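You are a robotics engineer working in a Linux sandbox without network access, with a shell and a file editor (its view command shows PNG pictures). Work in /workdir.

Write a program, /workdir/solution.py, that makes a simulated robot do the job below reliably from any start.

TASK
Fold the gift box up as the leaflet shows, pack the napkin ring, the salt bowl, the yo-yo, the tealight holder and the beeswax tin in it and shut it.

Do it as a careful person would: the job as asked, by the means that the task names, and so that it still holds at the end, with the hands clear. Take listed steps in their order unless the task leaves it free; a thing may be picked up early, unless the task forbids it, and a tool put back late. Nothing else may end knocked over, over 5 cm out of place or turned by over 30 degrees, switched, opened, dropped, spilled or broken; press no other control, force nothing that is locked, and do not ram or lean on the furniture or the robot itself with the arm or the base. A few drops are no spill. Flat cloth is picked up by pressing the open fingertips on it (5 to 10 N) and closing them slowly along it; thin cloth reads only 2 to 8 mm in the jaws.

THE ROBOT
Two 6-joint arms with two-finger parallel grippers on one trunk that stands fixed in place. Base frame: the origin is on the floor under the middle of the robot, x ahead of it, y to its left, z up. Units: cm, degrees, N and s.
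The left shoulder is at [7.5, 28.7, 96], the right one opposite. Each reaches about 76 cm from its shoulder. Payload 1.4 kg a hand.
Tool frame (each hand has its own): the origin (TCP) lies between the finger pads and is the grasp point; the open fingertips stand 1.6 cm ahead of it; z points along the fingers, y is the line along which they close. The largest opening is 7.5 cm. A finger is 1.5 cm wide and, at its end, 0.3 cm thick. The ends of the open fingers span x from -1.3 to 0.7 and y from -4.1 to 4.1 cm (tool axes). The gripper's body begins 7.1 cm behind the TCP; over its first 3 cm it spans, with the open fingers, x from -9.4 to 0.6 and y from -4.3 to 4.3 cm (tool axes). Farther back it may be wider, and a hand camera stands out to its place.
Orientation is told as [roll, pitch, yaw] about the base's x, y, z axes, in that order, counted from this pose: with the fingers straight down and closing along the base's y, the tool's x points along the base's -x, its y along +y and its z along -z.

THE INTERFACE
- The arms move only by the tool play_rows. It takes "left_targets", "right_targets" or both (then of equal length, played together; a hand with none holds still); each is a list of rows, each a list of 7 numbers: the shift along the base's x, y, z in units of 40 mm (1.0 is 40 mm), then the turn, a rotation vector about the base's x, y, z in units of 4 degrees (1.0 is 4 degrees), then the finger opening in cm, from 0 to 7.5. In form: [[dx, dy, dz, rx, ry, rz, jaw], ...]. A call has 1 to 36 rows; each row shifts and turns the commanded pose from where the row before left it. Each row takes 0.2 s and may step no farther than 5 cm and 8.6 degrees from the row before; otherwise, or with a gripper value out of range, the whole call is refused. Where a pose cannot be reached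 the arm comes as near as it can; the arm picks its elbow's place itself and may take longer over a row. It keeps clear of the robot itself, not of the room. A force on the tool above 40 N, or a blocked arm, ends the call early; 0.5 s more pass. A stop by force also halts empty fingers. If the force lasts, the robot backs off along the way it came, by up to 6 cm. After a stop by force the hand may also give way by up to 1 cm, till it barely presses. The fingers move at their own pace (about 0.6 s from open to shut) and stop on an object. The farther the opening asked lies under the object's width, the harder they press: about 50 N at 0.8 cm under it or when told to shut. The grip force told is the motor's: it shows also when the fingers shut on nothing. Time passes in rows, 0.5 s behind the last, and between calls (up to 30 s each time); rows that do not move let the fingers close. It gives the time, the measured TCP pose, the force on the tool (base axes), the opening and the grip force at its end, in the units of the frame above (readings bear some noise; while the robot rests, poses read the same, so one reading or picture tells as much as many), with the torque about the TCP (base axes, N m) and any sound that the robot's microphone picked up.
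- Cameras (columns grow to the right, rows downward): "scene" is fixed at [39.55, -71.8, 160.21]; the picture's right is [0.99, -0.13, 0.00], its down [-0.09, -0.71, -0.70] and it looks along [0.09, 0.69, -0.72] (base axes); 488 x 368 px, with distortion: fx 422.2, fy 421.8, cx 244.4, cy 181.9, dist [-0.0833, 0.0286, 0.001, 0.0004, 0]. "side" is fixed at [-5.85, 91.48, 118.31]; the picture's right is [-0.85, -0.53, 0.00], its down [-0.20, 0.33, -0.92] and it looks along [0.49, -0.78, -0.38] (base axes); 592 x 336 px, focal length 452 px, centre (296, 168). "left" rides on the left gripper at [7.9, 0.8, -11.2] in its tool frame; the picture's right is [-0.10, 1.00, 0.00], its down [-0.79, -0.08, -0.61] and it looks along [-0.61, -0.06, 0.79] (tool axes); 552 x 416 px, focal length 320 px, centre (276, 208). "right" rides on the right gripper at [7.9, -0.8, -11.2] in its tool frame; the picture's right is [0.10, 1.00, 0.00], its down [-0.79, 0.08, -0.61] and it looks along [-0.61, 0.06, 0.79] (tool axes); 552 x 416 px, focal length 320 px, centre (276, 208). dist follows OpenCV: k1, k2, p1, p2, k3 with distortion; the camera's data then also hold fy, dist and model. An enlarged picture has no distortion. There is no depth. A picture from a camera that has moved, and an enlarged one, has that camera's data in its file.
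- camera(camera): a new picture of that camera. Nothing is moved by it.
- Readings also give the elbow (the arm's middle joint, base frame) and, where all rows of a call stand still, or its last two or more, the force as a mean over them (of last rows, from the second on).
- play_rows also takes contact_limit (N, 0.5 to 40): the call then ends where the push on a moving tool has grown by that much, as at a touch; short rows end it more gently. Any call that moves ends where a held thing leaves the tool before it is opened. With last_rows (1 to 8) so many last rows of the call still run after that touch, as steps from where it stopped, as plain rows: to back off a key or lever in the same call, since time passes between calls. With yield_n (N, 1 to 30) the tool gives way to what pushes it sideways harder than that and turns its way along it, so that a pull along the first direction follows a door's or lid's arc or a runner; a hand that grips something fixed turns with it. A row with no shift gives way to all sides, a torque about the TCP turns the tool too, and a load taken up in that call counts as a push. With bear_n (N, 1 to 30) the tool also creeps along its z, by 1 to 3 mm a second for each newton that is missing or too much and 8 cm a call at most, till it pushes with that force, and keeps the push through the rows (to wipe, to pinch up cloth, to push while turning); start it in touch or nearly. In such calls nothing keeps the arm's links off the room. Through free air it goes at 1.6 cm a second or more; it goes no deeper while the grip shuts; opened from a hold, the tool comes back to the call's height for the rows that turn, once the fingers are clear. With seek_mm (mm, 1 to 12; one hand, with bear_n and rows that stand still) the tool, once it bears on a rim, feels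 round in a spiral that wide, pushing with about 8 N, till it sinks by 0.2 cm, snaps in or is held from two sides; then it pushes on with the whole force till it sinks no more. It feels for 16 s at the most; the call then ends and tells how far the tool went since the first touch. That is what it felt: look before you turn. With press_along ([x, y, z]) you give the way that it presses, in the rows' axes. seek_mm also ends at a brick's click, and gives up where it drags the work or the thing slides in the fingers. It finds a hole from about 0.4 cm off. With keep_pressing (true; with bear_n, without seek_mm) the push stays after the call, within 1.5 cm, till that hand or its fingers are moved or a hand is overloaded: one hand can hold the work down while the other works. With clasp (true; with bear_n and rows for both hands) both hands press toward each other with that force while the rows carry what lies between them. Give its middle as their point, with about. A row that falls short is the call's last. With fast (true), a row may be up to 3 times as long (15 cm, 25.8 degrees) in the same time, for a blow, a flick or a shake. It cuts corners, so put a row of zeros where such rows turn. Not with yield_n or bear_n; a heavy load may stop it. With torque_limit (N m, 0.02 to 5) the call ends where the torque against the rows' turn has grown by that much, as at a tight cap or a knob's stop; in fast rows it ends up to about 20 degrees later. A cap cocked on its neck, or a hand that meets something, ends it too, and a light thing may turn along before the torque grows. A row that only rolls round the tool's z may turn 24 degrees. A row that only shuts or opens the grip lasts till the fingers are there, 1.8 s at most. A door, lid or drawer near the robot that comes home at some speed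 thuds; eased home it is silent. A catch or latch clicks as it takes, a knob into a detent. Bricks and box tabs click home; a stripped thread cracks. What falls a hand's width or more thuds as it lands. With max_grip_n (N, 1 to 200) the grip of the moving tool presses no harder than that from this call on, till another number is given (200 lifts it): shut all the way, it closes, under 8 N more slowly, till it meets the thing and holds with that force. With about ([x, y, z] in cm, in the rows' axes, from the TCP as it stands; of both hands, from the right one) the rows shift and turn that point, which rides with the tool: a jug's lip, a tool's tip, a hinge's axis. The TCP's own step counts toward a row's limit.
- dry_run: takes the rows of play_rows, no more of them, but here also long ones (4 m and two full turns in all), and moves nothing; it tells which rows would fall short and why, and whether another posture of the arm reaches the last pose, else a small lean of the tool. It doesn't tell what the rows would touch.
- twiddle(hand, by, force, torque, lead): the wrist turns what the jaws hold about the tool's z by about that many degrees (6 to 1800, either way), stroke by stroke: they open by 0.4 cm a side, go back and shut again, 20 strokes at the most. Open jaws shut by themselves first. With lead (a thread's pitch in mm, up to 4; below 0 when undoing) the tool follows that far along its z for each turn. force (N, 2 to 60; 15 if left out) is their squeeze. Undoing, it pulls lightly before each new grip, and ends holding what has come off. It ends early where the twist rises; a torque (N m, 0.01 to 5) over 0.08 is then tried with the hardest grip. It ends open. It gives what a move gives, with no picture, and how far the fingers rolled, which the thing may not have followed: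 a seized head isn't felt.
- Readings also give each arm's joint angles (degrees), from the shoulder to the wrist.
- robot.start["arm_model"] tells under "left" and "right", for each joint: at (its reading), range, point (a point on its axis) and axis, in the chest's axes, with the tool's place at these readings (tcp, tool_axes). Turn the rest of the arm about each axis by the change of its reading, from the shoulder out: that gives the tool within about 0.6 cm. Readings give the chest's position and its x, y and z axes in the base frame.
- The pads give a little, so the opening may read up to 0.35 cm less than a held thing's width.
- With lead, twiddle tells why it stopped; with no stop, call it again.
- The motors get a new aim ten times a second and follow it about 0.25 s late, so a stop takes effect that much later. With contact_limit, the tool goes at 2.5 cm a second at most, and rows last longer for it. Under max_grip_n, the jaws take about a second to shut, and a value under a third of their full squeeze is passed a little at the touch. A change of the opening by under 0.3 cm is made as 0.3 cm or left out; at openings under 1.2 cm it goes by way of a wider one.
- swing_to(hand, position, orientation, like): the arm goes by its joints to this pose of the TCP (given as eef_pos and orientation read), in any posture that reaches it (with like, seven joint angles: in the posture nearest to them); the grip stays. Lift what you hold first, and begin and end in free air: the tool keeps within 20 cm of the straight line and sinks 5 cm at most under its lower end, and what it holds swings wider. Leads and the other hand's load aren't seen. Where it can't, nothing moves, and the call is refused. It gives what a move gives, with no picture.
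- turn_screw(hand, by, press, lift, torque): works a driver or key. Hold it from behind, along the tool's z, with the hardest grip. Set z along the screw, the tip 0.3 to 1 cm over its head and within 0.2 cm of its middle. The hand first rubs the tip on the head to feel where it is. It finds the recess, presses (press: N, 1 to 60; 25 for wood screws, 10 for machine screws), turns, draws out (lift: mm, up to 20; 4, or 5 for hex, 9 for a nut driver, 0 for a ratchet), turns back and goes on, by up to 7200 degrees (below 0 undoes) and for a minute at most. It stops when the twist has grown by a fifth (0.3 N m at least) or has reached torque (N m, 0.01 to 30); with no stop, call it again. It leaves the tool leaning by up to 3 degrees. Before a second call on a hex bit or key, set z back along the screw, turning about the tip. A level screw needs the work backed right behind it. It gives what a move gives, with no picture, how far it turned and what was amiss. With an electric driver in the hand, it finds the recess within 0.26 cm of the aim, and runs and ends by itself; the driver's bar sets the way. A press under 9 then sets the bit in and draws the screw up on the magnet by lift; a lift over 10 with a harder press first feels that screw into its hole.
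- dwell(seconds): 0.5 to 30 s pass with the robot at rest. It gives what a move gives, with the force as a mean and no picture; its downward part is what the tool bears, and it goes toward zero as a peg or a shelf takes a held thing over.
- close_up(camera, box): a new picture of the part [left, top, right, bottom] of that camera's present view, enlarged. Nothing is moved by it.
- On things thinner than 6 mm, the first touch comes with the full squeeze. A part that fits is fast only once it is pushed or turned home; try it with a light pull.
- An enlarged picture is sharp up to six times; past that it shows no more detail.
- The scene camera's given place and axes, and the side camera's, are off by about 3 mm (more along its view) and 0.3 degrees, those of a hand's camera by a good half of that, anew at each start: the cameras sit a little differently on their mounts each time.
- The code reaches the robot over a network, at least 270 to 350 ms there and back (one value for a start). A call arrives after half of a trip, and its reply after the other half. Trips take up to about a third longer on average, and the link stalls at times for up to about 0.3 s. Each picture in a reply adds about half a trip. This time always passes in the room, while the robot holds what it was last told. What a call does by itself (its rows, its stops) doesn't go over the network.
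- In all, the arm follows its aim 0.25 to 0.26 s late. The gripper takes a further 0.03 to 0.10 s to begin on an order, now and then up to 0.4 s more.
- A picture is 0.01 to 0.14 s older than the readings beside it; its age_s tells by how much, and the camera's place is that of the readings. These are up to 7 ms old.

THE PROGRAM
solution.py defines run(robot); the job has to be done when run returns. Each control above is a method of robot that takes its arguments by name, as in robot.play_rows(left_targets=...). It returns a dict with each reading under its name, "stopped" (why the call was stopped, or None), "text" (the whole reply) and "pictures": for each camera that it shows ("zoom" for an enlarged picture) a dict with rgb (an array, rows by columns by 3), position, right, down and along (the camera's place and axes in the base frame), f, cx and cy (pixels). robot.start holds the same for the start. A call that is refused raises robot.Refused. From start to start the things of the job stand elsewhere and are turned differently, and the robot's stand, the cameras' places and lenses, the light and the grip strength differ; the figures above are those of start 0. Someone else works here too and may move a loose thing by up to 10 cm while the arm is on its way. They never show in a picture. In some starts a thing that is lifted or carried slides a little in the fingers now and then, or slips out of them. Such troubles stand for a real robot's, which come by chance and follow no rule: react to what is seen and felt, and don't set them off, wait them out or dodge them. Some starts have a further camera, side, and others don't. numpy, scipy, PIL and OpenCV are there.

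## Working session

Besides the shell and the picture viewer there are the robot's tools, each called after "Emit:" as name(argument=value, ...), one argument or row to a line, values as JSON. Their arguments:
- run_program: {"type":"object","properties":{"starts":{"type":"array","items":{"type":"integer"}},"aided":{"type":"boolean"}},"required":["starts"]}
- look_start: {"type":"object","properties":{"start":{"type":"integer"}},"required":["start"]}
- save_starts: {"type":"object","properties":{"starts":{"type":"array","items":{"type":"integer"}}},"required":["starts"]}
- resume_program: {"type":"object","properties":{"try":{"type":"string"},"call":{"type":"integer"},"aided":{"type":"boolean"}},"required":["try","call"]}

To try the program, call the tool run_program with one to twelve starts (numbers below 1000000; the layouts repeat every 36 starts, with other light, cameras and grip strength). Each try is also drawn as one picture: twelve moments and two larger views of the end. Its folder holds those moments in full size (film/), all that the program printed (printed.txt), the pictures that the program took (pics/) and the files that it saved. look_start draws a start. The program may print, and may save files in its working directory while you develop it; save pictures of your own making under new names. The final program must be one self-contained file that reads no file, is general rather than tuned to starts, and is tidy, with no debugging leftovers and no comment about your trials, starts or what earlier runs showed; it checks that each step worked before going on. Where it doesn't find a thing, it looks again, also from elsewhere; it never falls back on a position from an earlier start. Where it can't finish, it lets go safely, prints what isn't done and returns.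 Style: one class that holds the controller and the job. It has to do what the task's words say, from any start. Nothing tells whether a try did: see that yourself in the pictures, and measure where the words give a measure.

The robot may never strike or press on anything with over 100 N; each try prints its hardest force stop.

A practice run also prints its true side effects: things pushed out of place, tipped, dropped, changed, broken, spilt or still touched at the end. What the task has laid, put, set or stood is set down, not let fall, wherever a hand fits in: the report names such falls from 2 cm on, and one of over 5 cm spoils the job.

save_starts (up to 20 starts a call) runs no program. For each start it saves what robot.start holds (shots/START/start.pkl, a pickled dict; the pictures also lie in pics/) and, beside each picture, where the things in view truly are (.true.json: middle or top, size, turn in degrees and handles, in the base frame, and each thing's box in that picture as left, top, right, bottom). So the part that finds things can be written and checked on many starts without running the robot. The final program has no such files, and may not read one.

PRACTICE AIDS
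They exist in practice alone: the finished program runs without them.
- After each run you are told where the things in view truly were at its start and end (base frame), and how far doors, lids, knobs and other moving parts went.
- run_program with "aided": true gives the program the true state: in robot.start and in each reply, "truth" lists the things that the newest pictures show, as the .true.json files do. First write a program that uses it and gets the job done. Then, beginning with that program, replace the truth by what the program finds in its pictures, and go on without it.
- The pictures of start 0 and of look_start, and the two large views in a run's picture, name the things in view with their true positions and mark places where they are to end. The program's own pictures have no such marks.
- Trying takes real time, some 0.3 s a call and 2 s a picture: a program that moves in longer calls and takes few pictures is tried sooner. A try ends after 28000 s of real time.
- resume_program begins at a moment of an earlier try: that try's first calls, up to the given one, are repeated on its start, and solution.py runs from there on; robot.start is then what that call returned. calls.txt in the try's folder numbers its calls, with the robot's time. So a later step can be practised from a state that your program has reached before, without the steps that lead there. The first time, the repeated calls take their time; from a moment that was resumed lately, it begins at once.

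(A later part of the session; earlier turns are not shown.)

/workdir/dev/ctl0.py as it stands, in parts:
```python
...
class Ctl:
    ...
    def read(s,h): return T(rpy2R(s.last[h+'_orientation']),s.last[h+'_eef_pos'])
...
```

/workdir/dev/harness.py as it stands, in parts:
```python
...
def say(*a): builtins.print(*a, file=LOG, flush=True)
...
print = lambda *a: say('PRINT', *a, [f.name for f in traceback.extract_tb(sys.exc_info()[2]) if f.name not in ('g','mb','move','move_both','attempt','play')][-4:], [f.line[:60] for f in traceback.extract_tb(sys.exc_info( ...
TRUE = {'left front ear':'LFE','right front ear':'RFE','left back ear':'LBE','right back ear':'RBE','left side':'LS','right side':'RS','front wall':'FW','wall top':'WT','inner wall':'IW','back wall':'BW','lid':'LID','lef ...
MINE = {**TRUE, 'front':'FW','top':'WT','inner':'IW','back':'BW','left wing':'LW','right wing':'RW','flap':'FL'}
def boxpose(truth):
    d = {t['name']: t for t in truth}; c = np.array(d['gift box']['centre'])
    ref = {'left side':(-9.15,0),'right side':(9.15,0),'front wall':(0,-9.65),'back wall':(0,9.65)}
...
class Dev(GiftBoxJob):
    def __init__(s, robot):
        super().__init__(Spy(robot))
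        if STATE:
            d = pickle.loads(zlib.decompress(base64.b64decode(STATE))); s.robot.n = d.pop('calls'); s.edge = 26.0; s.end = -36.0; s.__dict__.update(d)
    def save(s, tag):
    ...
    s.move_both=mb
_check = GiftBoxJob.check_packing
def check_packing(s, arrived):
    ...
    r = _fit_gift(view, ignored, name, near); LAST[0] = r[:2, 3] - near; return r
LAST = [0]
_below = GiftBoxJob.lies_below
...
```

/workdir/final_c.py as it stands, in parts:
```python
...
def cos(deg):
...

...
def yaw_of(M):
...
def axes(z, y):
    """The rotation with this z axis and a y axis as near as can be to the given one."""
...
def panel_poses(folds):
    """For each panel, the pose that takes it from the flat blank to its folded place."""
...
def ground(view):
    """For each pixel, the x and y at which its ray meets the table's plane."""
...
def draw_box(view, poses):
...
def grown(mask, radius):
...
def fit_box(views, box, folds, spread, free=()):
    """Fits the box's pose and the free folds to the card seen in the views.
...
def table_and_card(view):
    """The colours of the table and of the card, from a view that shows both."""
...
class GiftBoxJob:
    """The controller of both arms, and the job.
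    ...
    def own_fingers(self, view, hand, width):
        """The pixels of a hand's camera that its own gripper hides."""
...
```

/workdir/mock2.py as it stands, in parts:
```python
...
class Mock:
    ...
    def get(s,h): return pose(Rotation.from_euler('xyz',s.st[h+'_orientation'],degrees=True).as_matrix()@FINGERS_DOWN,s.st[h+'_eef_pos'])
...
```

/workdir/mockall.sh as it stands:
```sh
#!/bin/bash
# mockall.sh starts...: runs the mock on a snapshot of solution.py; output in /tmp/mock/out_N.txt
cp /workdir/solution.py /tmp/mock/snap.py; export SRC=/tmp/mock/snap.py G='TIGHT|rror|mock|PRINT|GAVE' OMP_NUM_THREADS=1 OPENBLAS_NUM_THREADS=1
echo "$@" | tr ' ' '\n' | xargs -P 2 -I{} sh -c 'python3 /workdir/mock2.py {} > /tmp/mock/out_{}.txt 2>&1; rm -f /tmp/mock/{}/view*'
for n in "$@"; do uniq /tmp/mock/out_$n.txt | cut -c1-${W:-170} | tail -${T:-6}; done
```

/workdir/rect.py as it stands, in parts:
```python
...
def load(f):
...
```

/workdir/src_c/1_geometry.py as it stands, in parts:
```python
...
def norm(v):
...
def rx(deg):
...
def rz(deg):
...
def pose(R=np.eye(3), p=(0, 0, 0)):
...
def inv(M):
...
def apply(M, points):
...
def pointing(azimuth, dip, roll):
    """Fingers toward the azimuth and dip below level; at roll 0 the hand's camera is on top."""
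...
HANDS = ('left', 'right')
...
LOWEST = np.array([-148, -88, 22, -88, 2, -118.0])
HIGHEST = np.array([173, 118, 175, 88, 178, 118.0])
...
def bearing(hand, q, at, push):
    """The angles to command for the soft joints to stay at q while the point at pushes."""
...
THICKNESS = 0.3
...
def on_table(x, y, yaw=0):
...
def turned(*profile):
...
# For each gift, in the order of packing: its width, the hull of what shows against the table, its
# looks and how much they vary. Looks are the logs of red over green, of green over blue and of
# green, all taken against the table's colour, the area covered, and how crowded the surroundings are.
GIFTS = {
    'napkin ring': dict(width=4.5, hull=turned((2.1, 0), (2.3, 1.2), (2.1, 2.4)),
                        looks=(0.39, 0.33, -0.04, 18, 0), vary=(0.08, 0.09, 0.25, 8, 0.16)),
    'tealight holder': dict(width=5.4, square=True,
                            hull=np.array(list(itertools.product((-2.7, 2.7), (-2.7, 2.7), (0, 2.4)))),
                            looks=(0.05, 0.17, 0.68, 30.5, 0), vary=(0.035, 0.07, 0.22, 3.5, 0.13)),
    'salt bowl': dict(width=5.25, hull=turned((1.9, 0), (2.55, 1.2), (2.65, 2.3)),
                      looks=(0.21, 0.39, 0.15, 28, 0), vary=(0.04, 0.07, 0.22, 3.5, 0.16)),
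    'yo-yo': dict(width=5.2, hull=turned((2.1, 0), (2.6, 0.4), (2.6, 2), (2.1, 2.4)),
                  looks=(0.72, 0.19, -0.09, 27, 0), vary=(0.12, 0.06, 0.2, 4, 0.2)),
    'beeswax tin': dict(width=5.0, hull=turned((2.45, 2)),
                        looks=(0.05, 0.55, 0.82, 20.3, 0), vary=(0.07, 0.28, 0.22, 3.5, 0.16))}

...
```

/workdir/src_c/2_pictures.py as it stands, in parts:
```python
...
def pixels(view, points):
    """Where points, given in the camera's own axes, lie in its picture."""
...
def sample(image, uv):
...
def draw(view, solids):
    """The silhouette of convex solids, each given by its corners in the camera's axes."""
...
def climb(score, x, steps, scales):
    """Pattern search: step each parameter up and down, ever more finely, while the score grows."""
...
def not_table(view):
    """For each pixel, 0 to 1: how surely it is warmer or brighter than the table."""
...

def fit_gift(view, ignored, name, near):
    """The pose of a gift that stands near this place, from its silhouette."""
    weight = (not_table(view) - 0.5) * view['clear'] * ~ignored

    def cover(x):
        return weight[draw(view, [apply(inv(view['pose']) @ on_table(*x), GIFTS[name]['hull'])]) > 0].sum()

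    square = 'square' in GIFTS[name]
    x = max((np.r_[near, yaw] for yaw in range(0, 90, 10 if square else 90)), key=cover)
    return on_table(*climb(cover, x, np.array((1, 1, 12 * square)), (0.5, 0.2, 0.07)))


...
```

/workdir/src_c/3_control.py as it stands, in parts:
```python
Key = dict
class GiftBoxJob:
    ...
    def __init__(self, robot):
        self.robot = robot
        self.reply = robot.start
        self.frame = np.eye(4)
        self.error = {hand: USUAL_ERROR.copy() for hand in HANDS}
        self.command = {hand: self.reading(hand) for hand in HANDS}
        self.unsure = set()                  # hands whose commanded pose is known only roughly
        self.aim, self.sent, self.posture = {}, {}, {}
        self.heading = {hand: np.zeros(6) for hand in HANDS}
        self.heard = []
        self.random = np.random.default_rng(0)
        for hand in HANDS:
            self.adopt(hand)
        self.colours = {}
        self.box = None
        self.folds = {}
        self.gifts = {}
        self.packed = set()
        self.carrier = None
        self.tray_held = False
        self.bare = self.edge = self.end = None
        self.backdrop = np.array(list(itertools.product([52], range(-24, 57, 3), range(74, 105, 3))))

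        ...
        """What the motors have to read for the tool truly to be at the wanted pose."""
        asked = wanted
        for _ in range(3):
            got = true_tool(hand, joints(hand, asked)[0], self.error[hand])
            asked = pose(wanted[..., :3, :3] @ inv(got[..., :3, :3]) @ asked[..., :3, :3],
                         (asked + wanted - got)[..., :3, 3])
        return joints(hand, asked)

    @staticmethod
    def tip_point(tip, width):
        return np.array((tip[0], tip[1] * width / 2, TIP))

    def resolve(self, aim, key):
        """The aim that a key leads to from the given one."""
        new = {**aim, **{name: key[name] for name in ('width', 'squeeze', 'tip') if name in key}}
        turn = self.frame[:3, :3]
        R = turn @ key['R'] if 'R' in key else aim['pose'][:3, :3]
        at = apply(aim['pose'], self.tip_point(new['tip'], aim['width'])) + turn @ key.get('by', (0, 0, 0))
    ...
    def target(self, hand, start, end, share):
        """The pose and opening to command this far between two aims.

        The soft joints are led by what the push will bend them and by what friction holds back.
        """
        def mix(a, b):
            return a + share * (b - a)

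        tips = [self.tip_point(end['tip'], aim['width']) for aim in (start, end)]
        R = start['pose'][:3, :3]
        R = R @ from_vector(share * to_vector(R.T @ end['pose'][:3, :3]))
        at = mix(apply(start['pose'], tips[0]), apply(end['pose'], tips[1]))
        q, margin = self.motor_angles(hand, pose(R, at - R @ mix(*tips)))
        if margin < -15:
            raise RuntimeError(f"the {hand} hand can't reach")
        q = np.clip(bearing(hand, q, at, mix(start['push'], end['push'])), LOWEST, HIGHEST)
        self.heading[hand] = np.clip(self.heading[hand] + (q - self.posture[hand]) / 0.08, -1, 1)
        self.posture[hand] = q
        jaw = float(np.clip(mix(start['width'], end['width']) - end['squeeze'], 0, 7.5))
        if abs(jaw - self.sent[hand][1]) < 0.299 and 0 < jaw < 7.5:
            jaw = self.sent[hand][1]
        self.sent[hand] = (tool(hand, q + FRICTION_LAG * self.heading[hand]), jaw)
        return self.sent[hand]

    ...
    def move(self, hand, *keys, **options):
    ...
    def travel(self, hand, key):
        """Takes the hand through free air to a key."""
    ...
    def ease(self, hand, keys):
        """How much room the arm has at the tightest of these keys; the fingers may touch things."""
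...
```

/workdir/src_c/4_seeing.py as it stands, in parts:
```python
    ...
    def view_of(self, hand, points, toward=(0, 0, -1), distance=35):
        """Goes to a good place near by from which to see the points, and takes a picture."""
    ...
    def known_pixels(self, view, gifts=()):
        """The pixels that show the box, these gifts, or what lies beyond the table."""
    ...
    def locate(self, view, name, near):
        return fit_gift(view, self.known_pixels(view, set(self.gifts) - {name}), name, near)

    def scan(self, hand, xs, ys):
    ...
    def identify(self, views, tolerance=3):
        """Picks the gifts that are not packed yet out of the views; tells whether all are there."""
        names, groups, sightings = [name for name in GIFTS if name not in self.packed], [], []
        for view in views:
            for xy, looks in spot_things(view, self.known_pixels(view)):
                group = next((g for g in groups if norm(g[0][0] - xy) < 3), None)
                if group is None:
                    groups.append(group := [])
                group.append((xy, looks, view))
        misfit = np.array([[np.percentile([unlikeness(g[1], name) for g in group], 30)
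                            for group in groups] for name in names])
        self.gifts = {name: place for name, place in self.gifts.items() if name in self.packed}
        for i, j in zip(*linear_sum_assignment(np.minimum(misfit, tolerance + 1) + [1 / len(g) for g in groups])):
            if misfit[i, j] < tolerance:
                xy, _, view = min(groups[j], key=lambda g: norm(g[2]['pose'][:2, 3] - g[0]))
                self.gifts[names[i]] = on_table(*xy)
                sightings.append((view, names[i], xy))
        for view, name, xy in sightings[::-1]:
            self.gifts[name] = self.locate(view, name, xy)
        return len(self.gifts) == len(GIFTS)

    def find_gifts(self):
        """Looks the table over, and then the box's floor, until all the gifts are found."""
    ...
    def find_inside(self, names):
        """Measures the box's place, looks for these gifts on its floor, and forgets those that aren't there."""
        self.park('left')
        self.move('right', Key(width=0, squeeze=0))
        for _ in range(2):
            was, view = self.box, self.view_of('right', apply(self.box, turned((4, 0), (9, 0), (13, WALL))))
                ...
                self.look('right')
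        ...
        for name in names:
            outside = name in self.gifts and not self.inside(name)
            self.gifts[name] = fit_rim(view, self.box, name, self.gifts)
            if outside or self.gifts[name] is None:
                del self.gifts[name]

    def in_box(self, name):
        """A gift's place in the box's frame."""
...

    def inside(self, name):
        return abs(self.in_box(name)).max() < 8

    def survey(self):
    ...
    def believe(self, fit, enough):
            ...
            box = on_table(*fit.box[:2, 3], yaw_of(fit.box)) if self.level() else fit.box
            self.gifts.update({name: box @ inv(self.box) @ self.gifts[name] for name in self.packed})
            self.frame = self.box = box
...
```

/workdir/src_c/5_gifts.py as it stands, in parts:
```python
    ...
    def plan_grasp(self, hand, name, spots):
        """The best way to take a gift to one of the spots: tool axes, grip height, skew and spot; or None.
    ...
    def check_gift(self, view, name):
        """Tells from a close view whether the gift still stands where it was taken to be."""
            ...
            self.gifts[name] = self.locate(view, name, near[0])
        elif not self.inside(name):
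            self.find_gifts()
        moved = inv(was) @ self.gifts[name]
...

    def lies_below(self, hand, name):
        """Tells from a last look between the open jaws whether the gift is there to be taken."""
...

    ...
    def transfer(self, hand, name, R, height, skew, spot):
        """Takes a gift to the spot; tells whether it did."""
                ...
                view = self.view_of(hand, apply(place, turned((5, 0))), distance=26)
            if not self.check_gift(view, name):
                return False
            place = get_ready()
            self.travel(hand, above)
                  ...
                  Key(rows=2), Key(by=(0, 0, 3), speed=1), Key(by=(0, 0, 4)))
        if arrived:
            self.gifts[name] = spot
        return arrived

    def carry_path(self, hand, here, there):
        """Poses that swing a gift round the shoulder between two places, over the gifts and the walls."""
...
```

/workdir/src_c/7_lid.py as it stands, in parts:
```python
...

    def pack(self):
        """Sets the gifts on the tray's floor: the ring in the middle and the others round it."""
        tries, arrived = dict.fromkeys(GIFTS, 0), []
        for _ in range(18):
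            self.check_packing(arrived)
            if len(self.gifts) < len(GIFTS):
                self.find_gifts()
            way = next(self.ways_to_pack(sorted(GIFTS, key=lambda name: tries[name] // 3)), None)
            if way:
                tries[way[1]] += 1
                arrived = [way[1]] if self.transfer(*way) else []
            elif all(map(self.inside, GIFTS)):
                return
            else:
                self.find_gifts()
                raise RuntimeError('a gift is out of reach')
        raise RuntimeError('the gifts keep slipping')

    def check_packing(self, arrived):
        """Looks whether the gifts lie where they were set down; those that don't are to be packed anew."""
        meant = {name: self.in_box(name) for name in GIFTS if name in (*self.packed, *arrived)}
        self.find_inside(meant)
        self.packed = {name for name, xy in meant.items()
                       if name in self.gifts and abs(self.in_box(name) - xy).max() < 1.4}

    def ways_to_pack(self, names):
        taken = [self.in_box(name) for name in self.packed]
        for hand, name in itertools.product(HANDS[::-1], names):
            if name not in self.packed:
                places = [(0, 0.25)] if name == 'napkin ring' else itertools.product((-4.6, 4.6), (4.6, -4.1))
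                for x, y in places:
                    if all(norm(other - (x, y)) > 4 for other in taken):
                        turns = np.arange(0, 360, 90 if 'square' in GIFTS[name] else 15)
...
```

```bash
cd /workdir && python3 - <<'E'
import sys; sys.path.insert(0,'dev')
def sub(p,a,b):
    p='src/'+p; s=open(p).read(); assert s.count(a)==1,(p,a,s.count(a)); open(p,'w').write(s.replace(a,b))
# the gifts' tints
sub('1_geometry.py',"""# looks and how much they vary. Looks are the logs of red over green, of green over blue and of
# green, all taken against the table's colour, the area covered, and how crowded the surroundings are.
""","""# looks and how much they vary, and its tint. Looks are the logs of red over green, of green over
# blue and of green, all taken against the table's colour, the area covered, and how crowded the
# surroundings are. The tint is the same three logs for the gift's rim, taken against the card.
""")
sub('1_geometry.py',"(2.1, 2.4)),\n                        looks=(0.39","(2.1, 2.4)), tint=(0.23, 0.1, -0.3),\n                        looks=(0.39")
sub('1_geometry.py',"square=True,\n","square=True, tint=(-0.09, -0.07, 0.8),\n")
sub('1_geometry.py',"(2.65, 2.3)),\n","(2.65, 2.3)), tint=(0.06, 0.14, 0.05),\n")
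sub('1_geometry.py',"(2.6, 2), (2.1, 2.4)),\n","(2.6, 2), (2.1, 2.4)), tint=(0.6, -0.02, -0.28),\n")
sub('1_geometry.py',"turned((2.45, 2)),\n","turned((2.45, 2)), tint=(-0.06, 0.42, 0.66),\n")
s=open('src/2_pictures.py').read(); i=s.index('def fit_gift(')
s=s[:i]+'''def fit_gift(view, ignored, name, near, on_edge=False):
    """The pose of a gift that rests near this place, from its silhouette, and how well that fits.

    A gift on its edge has its axis along y.
    """
    weight = (not_table(view) - 0.5) * view['clear'] * ~ignored
    gift = GIFTS[name]
    hull = apply(pose(rx(90), (0, 1.2, gift['width'] / 2)), gift['hull']) if on_edge else gift['hull']

    def cover(x):
        return weight[draw(view, [apply(inv(view['pose']) @ on_table(*x), hull)]) > 0].sum()

    turns = on_edge or 'square' in gift
    x = max((np.r_[near, yaw] for yaw in range(0, 180, 10 if turns else 180)), key=cover)
    x = climb(cover, x, np.array((1, 1, 12 * turns)), (0.5, 0.2, 0.07))
    return on_table(*x), cover(x)


def fit_rim(view, box, name, gifts):
    """The pose of a gift on the box's floor, from its rim's contrast and tint; None if none shows.

    It is sought away from the other gifts, and a fainter rim will do where it is taken to be.
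    """
    gift, span = GIFTS[name], np.arange(-7, 7.1, 0.25)
    square = 'square' in gift
    x, y, yaw = np.array(list(itertools.product(span, span, range(0, 90, 10 if square else 90)))).T
    places = box @ pose(rz(yaw), np.stack([x, y, np.full_like(x, THICKNESS)], -1))
    rim = turned((1, 0))
    rim = rim / abs(rim).max(1, keepdims=True) if square else rim
    to_camera = (inv(view['pose']) @ places)[:, None]

    def step(inside, outside):
        inner, outer = (sample(np.log(view['rgb'] + 10), pixels(view, apply(to_camera, rim * radius + (0, 0, 1.6))))
                        for radius in (gift['width'] / 2 - inside, gift['width'] / 2 + outside))
        return inner - outer

    contrast = np.percentile(norm(step(0.2, 0.25)), (15, 30, 45), axis=1).mean(0) / (0.65 if square else 0.31)
    tints, weights = step(0.35, 0.4) @ ((1, 0, 0), (-1, 1, 1), (0, -1, 0)), np.array((1, 1, 0.06))
    likeness = np.maximum(1 - norm((tints - gift['tint']) * weights) / norm(gift['tint'] * weights), 0)
    score = np.sqrt(contrast * likeness.mean(1))
    for other, place in gifts.items():
        away = norm(places[:, :3, 3] - place[:3, 3])
        score += 0.12 * (away < 1) if other == name else -9 * (away < 3.5)
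    return places[np.argmax(score)] if score.max() > 0.56 else None
'''
open('src/2_pictures.py','w').write(s)
sub('3_control.py',"        self.packed = set()\n","        self.dropped = set()                 # gifts that have slipped from the jaws\n")
sub('3_control.py',"""        q = np.clip(bearing(hand, q, at, mix(start['push'], end['push'])), LOWEST, HIGHEST)
""","""        q = bearing(hand, q, at, mix(start['push'], end['push']))
        q = np.clip(q + max(LOWEST[2] - q[2], 0) * np.array((0, -0.5, 1, -0.5, 0, 0)), LOWEST, HIGHEST)
""")
sub('3_control.py',"""        The soft joints are led by what the push will bend them and by what friction holds back.
""","""        The soft joints are led by what the push will bend them and by what friction holds back.
        Where the elbow can't stretch far enough, the hand falls short in reach and keeps its height.
""")
sub('4_seeing.py',"""        return fit_gift(view, self.known_pixels(view, set(self.gifts) - {name}), name, near)
""","""        return fit_gift(view, self.known_pixels(view, set(self.gifts) - {name}), name, near)[0]
""")
sub('4_seeing.py',"[name for name in GIFTS if name not in self.packed], [], []","[name for name in GIFTS if name not in self.packed()], [], []")
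sub('4_seeing.py',"{name: place for name, place in self.gifts.items() if name in self.packed}","{name: self.gifts[name] for name in self.packed()}")
sub('4_seeing.py',"for name in self.packed})","for name in self.packed()})")
sub('4_seeing.py',"""            outside = name in self.gifts and not self.inside(name)
            self.gifts[name] = fit_rim(view, self.box, name, self.gifts)
            if outside or self.gifts[name] is None:
""","""            self.gifts[name] = fit_rim(view, self.box, name, self.gifts)
            if self.gifts[name] is None:
""")
sub('4_seeing.py',"""    def inside(self, name):
        return abs(self.in_box(name)).max() < 8
""","""    def packed(self):
        return [name for name in self.gifts if abs(self.in_box(name)).max() < 8]
""")
sub('5_gifts.py',"        elif not self.inside(name):\n","        elif name not in self.packed():\n")
sub('5_gifts.py','''    def lies_below(self''','''    def topple(self, hand, name):
        """Pushes a gift over if it has come to rest on its edge; tells whether it had."""
        view = self.view_of(hand, apply(self.gifts[name], turned((5, 0))), distance=26)
        ignored = self.known_pixels(view, set(self.gifts) - {name})
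        (_, flat), (place, standing) = (fit_gift(view, ignored, name, self.gifts[name][:2, 3], on_edge)
                                        for on_edge in (False, True))
        if standing <= 1.05 * max(flat, 0):
            self.dropped.discard(name)
            return False
        self.frame = place
        self.move(hand, Key(width=0, squeeze=0))
        way = max(([Key(R=pointing(azimuth, dip, 180), at=(0, g * y, z), speed=0.8)
                    for y, z in ((-4, 8), (-4, 3.8), (2, 3.8), (2, 8))]
                   for g, azimuth, dip in itertools.product((1, -1), range(0, 360, 45), (90, 70, 50))),
                  key=lambda keys: min(self.ease(hand, keys), 2.5))
        self.travel(hand, way[0])
        self.move(hand, *way)
        self.gifts[name] = place @ pose(p=(0, -way[0]['at'][1], 0))
        return True

    def lies_below(self''')
sub('5_gifts.py',"""            if not self.check_gift(view, name):
                return False
""","""            if not self.check_gift(view, name) or name in self.dropped and self.topple(hand, name):
                return False
""")
sub('5_gifts.py',"""        if arrived:
            self.gifts[name] = spot
""","""        if arrived:
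            self.gifts[name] = spot
        else:
            self.dropped.add(name)
""")
s=open('src/7_lid.py').read(); i=s.index('    def pack(self)'); j=s.index('    @staticmethod\n    def tuck_key')
s=s[:i]+'''    def pack(self):
        """Sets the gifts on the tray's floor, and looks after each whether they all lie where they should."""
        tries = dict.fromkeys(GIFTS, 0)
        for _ in range(18):
            self.find_inside(self.packed())
            if len(self.gifts) < len(GIFTS):
                self.find_gifts()
            way = next(self.ways_to_pack(sorted(GIFTS, key=lambda name: tries[name] // 3)), None)
            if way:
                tries[way[1]] += 1
                self.transfer(*way)
            elif len(self.packed()) == len(GIFTS):
                return
            else:
                self.find_gifts()
                raise RuntimeError('a gift is out of reach')
        raise RuntimeError('the gifts keep slipping')

    def ways_to_pack(self, names):
        """Ways to take a gift that isn't in place to a free place: the middle for the ring, else a corner."""
        for hand, name in itertools.product(HANDS[::-1], names):
            places = [(0, 0.25)] if name == 'napkin ring' else list(itertools.product((-4.6, 4.6), (4.6, -4.1)))
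            if abs(places - self.in_box(name)).max(1).min() < 1.4:
                continue
            for x, y in places:
                if all(norm(self.in_box(other) - (x, y)) > 4.3 for other in set(self.packed()) - {name}):
                    turns = np.arange(0, 360, 90 if 'square' in GIFTS[name] else 15)
                    choice = self.plan_grasp(hand, name, self.box @ pose(rz(turns), (x, y, THICKNESS)))
                    if choice:
                        yield hand, name, *choice

'''+s[j:]
open('src/7_lid.py','w').write(s)
E
grep -n "inside(" src/*.py dev/harness.py mock2.py; grep -n "packed\|fit_gift" mock2.py dev/harness.py
```

```text
src/4_seeing.py:210:        self.find_inside([name for name in GIFTS if name not in self.gifts])
src/4_seeing.py:214:    def find_inside(self, names):
src/7_lid.py:148:            self.find_inside(self.packed())
dev/harness.py:105:    k = len(s.packed) + len(arrived); _check(s, arrived); say(' packed', len(s.packed) == k, *['%s(%.1f,%.1f)' % (n[:4], *s.in_box(n)) for n in s.gifts if s.inside(n)])
mock2.py:42:        for n,M in gifts.items(): t=GIFTS[n]['looks']; im[draw(v,[apply(inv(v['pose'])@M,GIFTS[n]['hull'])])>0]=np.minimum(255,np.array(j.colours[camera][0] if camera in j.colours else (70,65,62))*np.exp(np.array([t[0],0,-t[1]])+t[2]+.1+3*(n in j.gifts and j.inside(n))))
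dev/harness.py:105:    k = len(s.packed) + len(arrived); _check(s, arrived); say(' packed', len(s.packed) == k, *['%s(%.1f,%.1f)' % (n[:4], *s.in_box(n)) for n in s.gifts if s.inside(n)])
dev/harness.py:107:_fit_gift = fit_gift
dev/harness.py:108:def fit_gift(view, ignored, name, near):
dev/harness.py:109:    r = _fit_gift(view, ignored, name, near); LAST[0] = r[:2, 3] - near; return r
```

```bash
cd /workdir && python3 - <<'E'
s=open('dev/harness.py').read()
i=s.index('_check = GiftBoxJob.check_packing'); j=s.index('LAST = [0]')
s=s[:i]+'''_inside = GiftBoxJob.find_inside
def find_inside(s, names):
    _inside(s, names); say(' packed', s.robot.n, all(n in s.gifts for n in names), *['%s(%.1f,%.1f)' % (n[:4], *s.in_box(n)) for n in s.packed()])
Dev.find_inside = find_inside
_fit_gift = fit_gift
def fit_gift(view, ignored, name, near, *a):
    r = _fit_gift(view, ignored, name, near, *a); LAST[0] = r[0][:2, 3] - near
    if a: say(' edge?', name[:4], a, r[0][:2, 3], round(yaw_of(r[0])), round(r[1]))
    return r
'''+s[j:]
s=s.replace("s.__dict__.update(d)","d.pop('packed', 0); s.__dict__.update(d)")
open('dev/harness.py','w').write(s)
s=open('mock2.py').read(); open('mock2.py','w').write(s.replace("(n in j.gifts and j.inside(n))","(n in j.packed())"))
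E
python3 mk2.py final && cp solution.py /tmp/new.py && cp final_c.py solution.py
python3 - <<'E'
import re,glob,numpy as np
dev=[]
for f in glob.glob('/workdir/runs/1[12]*/log.txt'):
    for l in open(f):
        if l.startswith(' packed'):
            for n,x,y in re.findall(r'(\S+)\((-?[\d.]+),(-?[\d.]+)\)',l):
                P=np.array([(0,.25)] if n=='napk' else [(a,b) for a in (-4.6,4.6) for b in (4.6,-4.1)])
                dev.append(abs(P-(float(x),float(y))).max(1).min())
print(len(dev),np.percentile(dev,(50,90,97,99,100)))
E
cat > dev/edge1.py <<'E'
import sys,glob,pickle,json,importlib.util,numpy as np,cv2
sp=importlib.util.spec_from_file_location('S','/tmp/new.py'); S=importlib.util.module_from_spec(sp); sp.loader.exec_module(S)
globals().update({k:v for k,v in vars(S).items() if not k.startswith('__')})
np.set_printoptions(precision=2,suppress=True,linewidth=200)
def card(v):
    w=np.array((1,0,-v['table'][0]/v['table'][2]),np.float32); v['card']=np.clip(2.5*(v['rgb']@w)/(v['tan']@w)-0.4,0,1)
R={n:[] for n in GIFTS}
for f in sorted(glob.glob('/workdir/runs/124*/view_*.pkl')+glob.glob('/workdir/runs/118*/view_[01]*.pkl')):
    v=pickle.load(open(f,'rb'))
    if v['camera']!='right' or not v.get('truth') or 'table' not in v or v['box'] is None: continue
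    T={t['name']:t for t in v['truth'] if t['name'] in GIFTS}
    v['rgb']=cv2.GaussianBlur(cv2.imdecode(v['raw'],1).astype(np.float32),(0,0),0.7); v['clear']=np.unpackbits(v['clear'])[:416*552].reshape(416,552).astype(np.float32); card(v)
    for n,t in T.items():
        c=np.array(t['centre']); d=c-v['pose'][:3,3]
        if n not in v['gifts'] or norm(v['gifts'][n][:2,3]-c[:2])>1 or -d[2]/norm(d)<cos(32) or norm(d)>45 or abs(apply(inv(v['box']),c)[:2]).max()<14: continue
        if sample(v['clear'],pixels(v,apply(inv(v['pose']),c+turned((4,0))))[None]).min()<0.9: continue
        ig=grown(draw_box(v,v['box']@panel_poses(v['folds'])),4)|grown(draw(v,[apply(inv(v['pose'])@p,GIFTS[m]['hull']) for m,p in v['gifts'].items() if m!=n]),2)
        a,b=(fit_gift(v,ig,n,c[:2],e)[1] for e in (0,1)); R[n].append(b/a if a>0 else 9)
for n,r in R.items(): print(n,len(r),np.percentile(r,(10,50,90,100)))
P='/workdir/runs/125_start4038/pics/'
def raw(k):
    j=json.load(open(P+k+'_right.json')); return dict(rgb=cv2.GaussianBlur(cv2.imread(P+k+'_right.png')[...,::-1].astype(np.float32),(0,0),0.7),f=j['f'],centre=np.array((275.5,207.5)),pose=pose(axes(j['along'],j['down']),j['position']),clear=np.ones((416,552),np.float32))
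col=table_and_card(raw('685')); print(col)
for k in ('675','681','671','690','695','772','827'):
    v=raw(k); v['table'],v['tan']=col; card(v); im=v['rgb']; m=(im[...,0]>1.9*im[...,1])&(im[...,0]>80); l,c=ndimage.label(m); b=np.argmax(np.bincount(l.ravel())[1:])+1; yx=np.argwhere(l==b).mean(0).astype(int)
    near=ground({**v,'pose':pose(p=(0,0,-2))@v['pose']})[yx[0],yx[1]]
    print(k,near,[(lambda r:(round(yaw_of(r[0])),round(r[1])))(fit_gift(v,np.zeros((416,552),bool),'yo-yo',near,e)) for e in (False,True)])
E
OMP_NUM_THREADS=1 python3 dev/edge1.py
```

```text
301 [0.4 0.6 0.8 1.1 2.6]
napkin ring 12 [0.73 0.9  0.96 0.99]
tealight holder 12 [0.83 0.84 0.87 0.87]
salt bowl 17 [0.84 0.89 0.96 0.96]
yo-yo 12 [0.64 0.87 0.88 0.88]
beeswax tin 15 [0.48 0.62 0.71 0.8 ]
(array([86.07, 80.64, 72.74], dtype=float32), array([180.31, 148.8 , 105.01], dtype=float32))
675 [ 60.78 -17.39] [(0, 386), (165, 641)]
681 [ 63.23 -18.86] [(0, 209), (167, 371)]
671 [ 60.27 -17.09] [(0, 1901), (168, 2158)]
690 [ 60.5  -17.44] [(0, 2128), (166, 2760)]
695 [ 61.27 -16.93] [(0, 3495), (164, 4621)]
772 [ 49.34 -17.38] [(0, 636), (135, 641)]
827 [ 48.28 -19.22] [(0, 672), (88, 476)]
```

```bash
cd /workdir && sed -i 's/standing <= 1.05 \* max/standing <= 1.08 * max/' src/5_gifts.py && cat > dev/rim6.py <<'E'
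import sys,glob,pickle,json,importlib.util,numpy as np,cv2
src=open('/tmp/new.py').read().replace("    return places[np.argmax(score)] if score.max() > 0.56 else None","    return (inv(box)@places[np.argmax(score)])[:2,3].round(1).tolist(), round(float(score.max()),2)")
exec(src)
def card(v):
    w=np.array((1,0,-v['table'][0]/v['table'][2]),np.float32); v['card']=np.clip(2.5*(v['rgb']@w)/(v['tan']@w)-0.4,0,1)
F=pickle.load(open(sorted(glob.glob('/workdir/runs/124_start1012/view_576.pkl'))[0],'rb'))['folds']
def raw(P,k):
    j=json.load(open(P+k+'_right.json')); return dict(rgb=cv2.GaussianBlur(cv2.imread(P+k+'_right.png')[...,::-1].astype(np.float32),(0,0),0.7),f=j['f'],centre=np.array((275.5,207.5)),pose=pose(axes(j['along'],j['down']),j['position']),clear=np.ones((416,552),np.float32))
for P,ks,b in (('/workdir/runs/125_start4062/pics/',('590','611','730','843','947','965','1039'),(40.4,-.8,13)),('/workdir/runs/125_start4038/pics/',('565','583','648','667','804','823'),(40,0.2,15))):
    for k in ks:
        v=raw(P,k); v['clear'][GiftBoxJob.own_fingers(None,v,'right',0)]=0; v['table'],v['tan']=table_and_card(v); card(v)
        fit=fit_box([v],on_table(*b),F,(8,8,2,5,5,15)); 
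        print(P[-10:-6],k,round(fit.share,2),*[(n[:4],*fit_rim(v,fit.box,n,{})) for n in GIFTS])
E
OMP_NUM_THREADS=1 python3 dev/rim6.py
```

```text
4062 590 1.0 ('napk', [-7.0, -7.0], 0.16) ('teal', [-5.7, -7.0], 0.16) ('salt', [-6.8, -7.0], 0.21) ('yo-y', [-7.0, -7.0], 0.09) ('bees', [-7.0, -6.7], 0.16)
4062 611 0.99 ('napk', [-0.3, 0.2], 0.62) ('teal', [-6.5, 6.7], 0.16) ('salt', [-0.0, 0.2], 0.25) ('yo-y', [-0.0, 0.5], 0.38) ('bees', [3.0, -4.0], 0.15)
4062 730 0.96 ('napk', [-0.2, 0.0], 0.77) ('teal', [-5.2, -5.8], 0.17) ('salt', [0.0, 0.2], 0.25) ('yo-y', [0.0, 0.2], 0.43) ('bees', [0.5, 0.0], 0.15)
4062 843 0.99 ('napk', [0.0, 0.0], 0.8) ('teal', [-6.8, -5.5], 0.18) ('salt', [0.0, 0.2], 0.27) ('yo-y', [0.0, 0.2], 0.44) ('bees', [0.5, 0.0], 0.17)
4062 947 0.98 ('napk', [-0.2, 0.0], 0.87) ('teal', [5.8, -5.7], 0.16) ('salt', [-6.8, -7.0], 0.28) ('yo-y', [0.0, 0.2], 0.48) ('bees', [-7.0, -7.0], 0.23)
4062 965 1.0 ('napk', [-0.0, 0.2], 0.83) ('teal', [-5.5, -5.5], 0.26) ('salt', [0.0, 0.5], 0.28) ('yo-y', [0.0, 0.5], 0.44) ('bees', [0.5, 0.5], 0.17)
4062 1039 1.0 ('napk', [0.0, 0.0], 0.84) ('teal', [-5.0, 4.8], 0.89) ('salt', [-4.8, -4.3], 1.0) ('yo-y', [4.7, 4.8], 1.13) ('bees', [4.5, -4.0], 1.04)
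4038 565 0.99 ('napk', [5.5, -6.8], 0.16) ('teal', [-6.7, -6.0], 0.13) ('salt', [5.3, -7.0], 0.19) ('yo-y', [5.3, -7.0], 0.07) ('bees', [-7.0, -6.5], 0.19)
4038 583 1.0 ('napk', [-0.2, 0.2], 0.93) ('teal', [5.0, -5.2], 0.15) ('salt', [-7.0, -6.8], 0.24) ('yo-y', [0.0, 0.5], 0.47) ('bees', [-6.7, -7.0], 0.15)
4038 648 1.0 ('napk', [-0.0, 0.0], 0.8) ('teal', [-5.0, 5.0], 1.17) ('salt', [-4.0, -3.5], 0.93) ('yo-y', [0.2, 0.2], 0.41) ('bees', [-4.3, -3.2], 0.57)
4038 667 0.99 ('napk', [0.2, 0.2], 0.9) ('teal', [-5.0, 4.8], 1.21) ('salt', [-4.0, -3.7], 0.87) ('yo-y', [-0.0, 0.3], 0.4) ('bees', [-4.5, -3.7], 0.53)
4038 804 0.99 ('napk', [0.2, 0.3], 0.9) ('teal', [-5.0, 5.3], 1.08) ('salt', [-4.2, -3.2], 0.81) ('yo-y', [0.0, 0.5], 0.5) ('bees', [-4.5, -3.5], 0.55)
4038 823 1.0 ('napk', [0.2, 0.2], 0.84) ('teal', [-5.0, 5.0], 0.59) ('salt', [-4.0, -3.5], 0.93) ('yo-y', [0.5, 0.5], 0.39) ('bees', [-4.2, -3.5], 0.56)
```

```bash
cd /workdir && python3 mk2.py g2 && T=3 ./mockall.sh 4 2>&1 | tail -5
```

```text
PRINT Trouble in packing the gifts: not found: beeswax tin, napkin ring ['pack', 'find_gifts'] []
GAVE UP packing the gifts
mock 4 calls 884 time 2264
```

Emit:
run_program(
  starts=[4038,4062,29,4032],
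  aided=true,
)

```text
start 4038: the program ran to its end; ended at 2016 s after 654 calls; force stops 3, the hardest at 40 N; side effects: none; picture: runs/127_start4038/film.png
truly, at the start (base frame, cm): gift box middle [45.1, 9.5, 74.1], turned 14.0 degrees; napkin ring middle [31.3, -21.4, 75.2], turned 132.0 degrees; gift box inside top [45.1, 9.6, 74.3], turned 14.0 degrees; salt bowl middle [34.6, -34.3, 75.2], turned -37.0 degrees; yo-yo middle [59.8, -21.9, 75.2], turned 135.0 degrees; tealight holder middle [41.5, -22.6, 75.2], turned 113.0 degrees; beeswax tin middle [57.2, -35.6, 75.0], turned 5.0 degrees; gift box left side middle [33.9, 6.7, 74.1], turned to 0.0 degrees (shut 90.0, open 0.0); gift box left front ear middle [36.8, -5.2, 74.1], turned to -0.0 degrees (shut 90.0, open 0.0); gift box left back ear middle [31.0, 18.4, 74.1], turned to 0.0 degrees (shut 90.0, open 0.0); gift box front wall middle [48.1, -2.3, 74.1], turned to -0.0 degrees (shut 90.0, open 0.0); gift box wall top middle [48.7, -5.0, 74.1], turned to -0.0 degrees (shut 90.0, open 0.0); gift box back wall middle [42.2, 21.2, 74.1], turned to -0.0 degrees (shut 90.0, open 0.0); gift box inner wall middle [49.4, -7.7, 74.1], turned to 0.0 degrees (shut 90.0, open 0.0); gift box left lid wing middle [29.0, 30.2, 74.1], turned to 0.0 degrees (shut 90.0, open 0.0); gift box right side middle [56.4, 12.3, 74.1], turned to 0.0 degrees (shut 90.0, open 0.0)
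truly, at the end (base frame, cm): gift box middle [40.2, -0.3, 74.1], turned 14.0 degrees; napkin ring middle [40.2, -0.1, 75.5], turned 162.0 degrees; gift box inside top [40.1, -0.1, 74.3], turned 14.0 degrees; salt bowl middle [36.8, -5.3, 75.5], turned 6.0 degrees; yo-yo middle [43.3, 5.1, 75.5], turned 164.0 degrees; tealight holder middle [34.3, 2.9, 75.5], turned -165.0 degrees; beeswax tin middle [45.4, -3.2, 75.3], turned 28.0 degrees; gift box left lid wing middle [31.9, -1.9, 77.2], turned to 97.8 degrees (shut 90.0, open 0.0); gift box lid middle [40.0, 0.4, 79.1], turned to 92.0 degrees (shut 90.0, open 0.0); gift box wall top middle [42.4, -9.4, 79.1], turned to 86.8 degrees (shut 90.0, open 0.0); gift box left side middle [31.3, -2.5, 76.6], turned to 90.6 degrees (shut 90.0, open 0.0); gift box left front ear middle [36.4, -10.8, 76.6], turned to 89.6 degrees (shut 90.0, open 0.0); gift box lid flap middle [42.2, -8.5, 77.2], turned to 87.6 degrees (shut 90.0, open 0.0); gift box inner wall middle [42.3, -9.0, 76.7], turned to 92.4 degrees (shut 90.0, open 0.0); gift box front wall middle [42.5, -9.7, 76.6], turned to 89.4 degrees (shut 90.0, open 0.0); gift box left back ear middle [31.8, 7.3, 76.6], turned to 89.5 degrees (shut 90.0, open 0.0)
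truly, parts that move: gift box left side turns from 90 (shut) to 0 (open) degrees: 0 at the start, 0 to 141.5 on the way, 90.6 at the end; gift box left front ear turns from 90 (shut) to 0 (open) degrees: -0 at the start, -14.5 to 150.1 on the way, 89.6 at the end; gift box left back ear turns from 90 (shut) to 0 (open) degrees: 0 at the start, -14.5 to 152.8 on the way, 89.5 at the end; gift box front wall turns from 90 (shut) to 0 (open) degrees: -0 at the start, -0 to 90.7 on the way, 89.4 at the end; gift box wall top turns from 90 (shut) to 0 (open) degrees: -0 at the start, -0 to 98.3 on the way, 86.8 at the end; gift box back wall turns from 90 (shut) to 0 (open) degrees: -0 at the start, -0.1 to 91.5 on the way, 87.4 at the end; gift box inner wall turns from 90 (shut) to 0 (open) degrees: 0 at the start, 0 to 111.2 on the way, 92.4 at the end; gift box left lid wing turns from 90 (shut) to 0 (open) degrees: 0 at the start, 0 to 164.8 on the way, 97.8 at the end

start 4062: the program ran to its end; ended at 2064 s after 661 calls; force stops 1, the hardest at 40 N; side effects: none; picture: runs/127_start4062/film.png
truly, at the start (base frame, cm): gift box middle [52.9, 18.4, 74.1], turned 12.0 degrees; napkin ring middle [63.9, -21.3, 75.2], turned -148.0 degrees; gift box inside top [52.9, 18.6, 74.3], turned 12.0 degrees; salt bowl middle [39.2, -12.2, 75.2], turned 105.0 degrees; yo-yo middle [38.3, -1.4, 75.2], turned -38.0 degrees; tealight holder middle [55.5, -7.9, 75.2], turned -70.0 degrees; beeswax tin middle [45.1, -31.3, 75.0], turned 19.0 degrees; gift box left side middle [41.6, 16.0, 74.1], turned to 0.0 degrees (shut 90.0, open 0.0); gift box left back ear middle [39.1, 27.8, 74.1], turned to 0.0 degrees (shut 90.0, open 0.0); gift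 box left front ear middle [44.1, 4.0, 74.1], turned to -0.0 degrees (shut 90.0, open 0.0); gift box back wall middle [50.4, 30.3, 74.1], turned to -0.0 degrees (shut 90.0, open 0.0); gift box front wall middle [55.5, 6.5, 74.1], turned to -0.0 degrees (shut 90.0, open 0.0); gift box left lid wing middle [37.5, 39.7, 74.1], turned to 0.0 degrees (shut 90.0, open 0.0); gift box wall top middle [56.0, 3.8, 74.1], turned to -0.0 degrees (shut 90.0, open 0.0); gift box inner wall middle [56.6, 1.1, 74.1], turned to 0.0 degrees (shut 90.0, open 0.0); gift box lid middle [48.0, 41.6, 74.1], turned to 0.0 degrees (shut 90.0, open 0.0)
truly, at the end (base frame, cm): gift box middle [40.6, -0.5, 74.1], turned 13.0 degrees; napkin ring middle [40.6, -0.4, 75.5], turned -101.0 degrees; gift box inside top [40.6, -0.4, 74.3], turned 13.0 degrees; salt bowl middle [37.2, -5.5, 75.5], turned 118.0 degrees; yo-yo middle [44.1, 5.1, 75.5], turned -40.0 degrees; tealight holder middle [35.2, 2.6, 75.5], turned -77.0 degrees; beeswax tin middle [45.9, -3.6, 75.3], turned 49.0 degrees; gift box wall top middle [42.7, -9.6, 79.1], turned to 85.3 degrees (shut 90.0, open 0.0); gift box left front ear middle [36.7, -11.0, 76.6], turned to 89.6 degrees (shut 90.0, open 0.0); gift box left lid wing middle [32.3, -2.1, 77.1], turned to 97.4 degrees (shut 90.0, open 0.0); gift box lid middle [40.5, 0.2, 79.0], turned to 92.5 degrees (shut 90.0, open 0.0); gift box left side middle [31.7, -2.6, 76.6], turned to 90.1 degrees (shut 90.0, open 0.0); gift box lid flap middle [42.5, -8.8, 77.0], turned to 87.1 degrees (shut 90.0, open 0.0); gift box inner wall middle [42.6, -9.3, 76.7], turned to 93.9 degrees (shut 90.0, open 0.0); gift box front wall middle [42.8, -10.0, 76.6], turned to 89.4 degrees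 (shut 90.0, open 0.0); gift box left back ear middle [32.3, 7.1, 76.6], turned to 89.4 degrees (shut 90.0, open 0.0)
truly, parts that move: gift box left side turns from 90 (shut) to 0 (open) degrees: 0 at the start, 0 to 139.6 on the way, 90.1 at the end; gift box left back ear turns from 90 (shut) to 0 (open) degrees: 0 at the start, -10.5 to 149.2 on the way, 89.4 at the end; gift box left front ear turns from 90 (shut) to 0 (open) degrees: -0 at the start, -10.6 to 148.6 on the way, 89.6 at the end; gift box back wall turns from 90 (shut) to 0 (open) degrees: -0 at the start, -0.3 to 91.2 on the way, 87.4 at the end; gift box front wall turns from 90 (shut) to 0 (open) degrees: -0 at the start, -0 to 90.6 on the way, 89.4 at the end; gift box left lid wing turns from 90 (shut) to 0 (open) degrees: 0 at the start, 0 to 165.2 on the way, 97.4 at the end; gift box wall top turns from 90 (shut) to 0 (open) degrees: -0 at the start, -0 to 98.1 on the way, 85.3 at the end; gift box inner wall turns from 90 (shut) to 0 (open) degrees: 0 at the start, 0 to 110.4 on the way, 93.9 at the end

start 29: the program ran to its end; ended at 1893 s after 593 calls; force stops 0; side effects: none; picture: runs/127_start29/film.png
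truly, at the start (base frame, cm): gift box middle [50.9, 17.3, 74.1], turned 7.0 degrees; napkin ring middle [67.7, -9.9, 75.2], turned 141.0 degrees; gift box inside top [50.9, 17.5, 74.3], turned 7.0 degrees; salt bowl middle [43.6, -7.2, 75.2], turned 149.0 degrees; yo-yo middle [61.2, -22.1, 75.2], turned -106.0 degrees; tealight holder middle [42.3, -21.9, 75.2], turned -86.0 degrees; beeswax tin middle [52.7, -18.5, 75.0], turned 66.0 degrees; gift box left front ear middle [40.8, 3.9, 74.1], turned to -0.0 degrees (shut 90.0, open 0.0); gift box left side middle [39.3, 16.0, 74.1], turned to 0.0 degrees (shut 90.0, open 0.0); gift box left back ear middle [38.0, 28.0, 74.1], turned to 0.0 degrees (shut 90.0, open 0.0); wax pot middle [37.0, -86.0, 76.0], turned -90.0 degrees; gift box front wall middle [52.3, 5.3, 74.1], turned to -0.0 degrees (shut 90.0, open 0.0); gift box wall top middle [52.6, 2.5, 74.1], turned to -0.0 degrees (shut 90.0, open 0.0); cork block middle [44.5, -86.0, 75.8], turned -90.0 degrees; gift box inner wall middle [52.9, -0.2, 74.1], turned to 0.0 degrees (shut 90.0, open 0.0); wax brush middle [51.0, -86.0, 77.7], turned -90.0 degrees
truly, at the end (base frame, cm): gift box middle [40.2, 0.8, 74.1], turned 13.0 degrees; napkin ring middle [40.1, 0.8, 75.5], turned 154.0 degrees; gift box inside top [40.2, 1.0, 74.3], turned 13.0 degrees; salt bowl middle [37.1, -3.8, 75.5], turned 169.0 degrees; yo-yo middle [43.8, 6.3, 75.5], turned -78.0 degrees; tealight holder middle [35.1, 4.2, 75.5], turned -75.0 degrees; beeswax tin middle [45.4, -1.9, 75.3], turned 80.0 degrees; gift box left front ear middle [36.3, -9.7, 76.6], turned to 89.6 degrees (shut 90.0, open 0.0); gift box wall top middle [42.3, -8.3, 79.1], turned to 77.3 degrees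 (shut 90.0, open 0.0); gift box lid flap middle [42.1, -7.5, 77.2], turned to 87.7 degrees (shut 90.0, open 0.0); gift box front wall middle [42.4, -8.6, 76.6], turned to 89.6 degrees (shut 90.0, open 0.0); gift box inner wall middle [42.2, -7.9, 76.8], turned to 101.7 degrees (shut 90.0, open 0.0); gift box left lid wing middle [31.9, -0.7, 77.2], turned to 96.3 degrees (shut 90.0, open 0.0); gift box left side middle [31.3, -1.2, 76.6], turned to 90.9 degrees (shut 90.0, open 0.0); gift box lid middle [40.1, 1.5, 79.2], turned to 91.9 degrees (shut 90.0, open 0.0); gift box right front ear middle [48.4, -6.9, 76.6], turned to 89.6 degrees (shut 90.0, open 0.0)
truly, parts that move: gift box left front ear turns from 90 (shut) to 0 (open) degrees: -0 at the start, -14.6 to 150.2 on the way, 89.6 at the end; gift box left side turns from 90 (shut) to 0 (open) degrees: 0 at the start, 0 to 141.6 on the way, 90.9 at the end; gift box left back ear turns from 90 (shut) to 0 (open) degrees: 0 at the start, -14.6 to 151.3 on the way, 89.5 at the end; gift box front wall turns from 90 (shut) to 0 (open) degrees: -0 at the start, -0 to 90.7 on the way, 89.6 at the end; gift box wall top turns from 90 (shut) to 0 (open) degrees: -0 at the start, -0 to 82.3 on the way, 77.3 at the end; gift box inner wall turns from 90 (shut) to 0 (open) degrees: 0 at the start, 0 to 116.7 on the way, 101.7 at the end; gift box back wall turns from 90 (shut) to 0 (open) degrees: -0 at the start, -0.3 to 87.4 on the way, 87.4 at the end; gift box left lid wing turns from 90 (shut) to 0 (open) degrees: 0 at the start, 0 to 161.9 on the way, 96.3 at the end

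start 4032: the program ran to its end; ended at 1877 s after 585 calls; force stops 0; side effects: none; picture: runs/127_start4032/film.png
truly, at the start (base frame, cm): gift box middle [45.5, 22.0, 74.1], turned -27.0 degrees; napkin ring middle [45.6, -28.0, 75.2], turned -80.0 degrees; gift box inside top [45.6, 22.1, 74.3], turned -27.0 degrees; salt bowl middle [46.6, -5.3, 75.2], turned -37.0 degrees; yo-yo middle [57.9, -6.2, 75.2], turned -117.0 degrees; tealight holder middle [55.3, -19.6, 75.2], turned 21.0 degrees; beeswax tin middle [33.1, -21.8, 75.0], turned 81.0 degrees; gift box left front ear middle [29.7, 16.2, 74.1], turned to -0.0 degrees (shut 90.0, open 0.0); gift box inner wall middle [37.6, 6.2, 74.1], turned to 0.0 degrees (shut 90.0, open 0.0); gift box wall top middle [38.8, 8.6, 74.1], turned to -0.0 degrees (shut 90.0, open 0.0); gift box front wall middle [40.1, 11.1, 74.1], turned to -0.0 degrees (shut 90.0, open 0.0); gift box left side middle [35.2, 27.2, 74.1], turned to 0.0 degrees (shut 90.0, open 0.0); gift box right front ear middle [50.4, 5.8, 74.1], turned to -0.0 degrees (shut 90.0, open 0.0); gift box right side middle [55.9, 16.7, 74.1], turned to 0.0 degrees (shut 90.0, open 0.0); gift box left back ear middle [40.6, 38.0, 74.1], turned to 0.0 degrees (shut 90.0, open 0.0); gift box back wall middle [51.0, 32.8, 74.1], turned to -0.0 degrees (shut 90.0, open 0.0)
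truly, at the end (base frame, cm): gift box middle [39.4, 0.6, 74.1], turned 14.0 degrees; napkin ring middle [39.5, 1.0, 75.5], turned -36.0 degrees; gift box inside top [39.3, 0.8, 74.3], turned 14.0 degrees; salt bowl middle [35.6, -4.5, 75.5], turned -38.0 degrees; yo-yo middle [42.7, 5.9, 75.5], turned -103.0 degrees; tealight holder middle [34.1, 3.7, 75.5], turned 15.0 degrees; beeswax tin middle [45.0, -2.2, 75.3], turned 113.0 degrees; gift box wall top middle [41.7, -8.5, 79.1], turned to 86.7 degrees (shut 90.0, open 0.0); gift box left front ear middle [35.7, -10.0, 76.5], turned to 89.6 degrees (shut 90.0, open 0.0); gift box lid flap middle [41.5, -7.7, 77.0], turned to 87.0 degrees (shut 90.0, open 0.0); gift box lid middle [39.2, 1.3, 79.0], turned to 92.7 degrees (shut 90.0, open 0.0); gift box inner wall middle [41.6, -8.1, 76.7], turned to 92.5 degrees (shut 90.0, open 0.0); gift box front wall middle [41.7, -8.8, 76.6], turned to 89.4 degrees (shut 90.0, open 0.0); gift box left lid wing middle [31.0, -1.1, 77.1], turned to 94.8 degrees (shut 90.0, open 0.0); gift box left side middle [30.5, -1.6, 76.6], turned to 91.4 degrees (shut 90.0, open 0.0); gift box right front ear middle [47.7, -6.9, 76.6], turned to 89.6 degrees (shut 90.0, open 0.0)
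truly, parts that move: gift box left front ear turns from 90 (shut) to 0 (open) degrees: -0 at the start, -14.4 to 150.7 on the way, 89.6 at the end; gift box inner wall turns from 90 (shut) to 0 (open) degrees: 0 at the start, 0 to 110.6 on the way, 92.5 at the end; gift box wall top turns from 90 (shut) to 0 (open) degrees: -0 at the start, -0 to 98.4 on the way, 86.7 at the end; gift box front wall turns from 90 (shut) to 0 (open) degrees: -0 at the start, -0 to 90.8 on the way, 89.4 at the end; gift box left side turns from 90 (shut) to 0 (open) degrees: 0 at the start, 0 to 141.5 on the way, 91.4 at the end; gift box right front ear turns from 90 (shut) to 0 (open) degrees: -0 at the start, -3.1 to 154.4 on the way, 89.6 at the end; gift box right side turns from 90 (shut) to 0 (open) degrees: 0 at the start, 0 to 136 on the way, 89.6 at the end; gift box left back ear turns from 90 (shut) to 0 (open) degrees: 0 at the start, -14.4 to 156.9 on the way, 90 at the end
```

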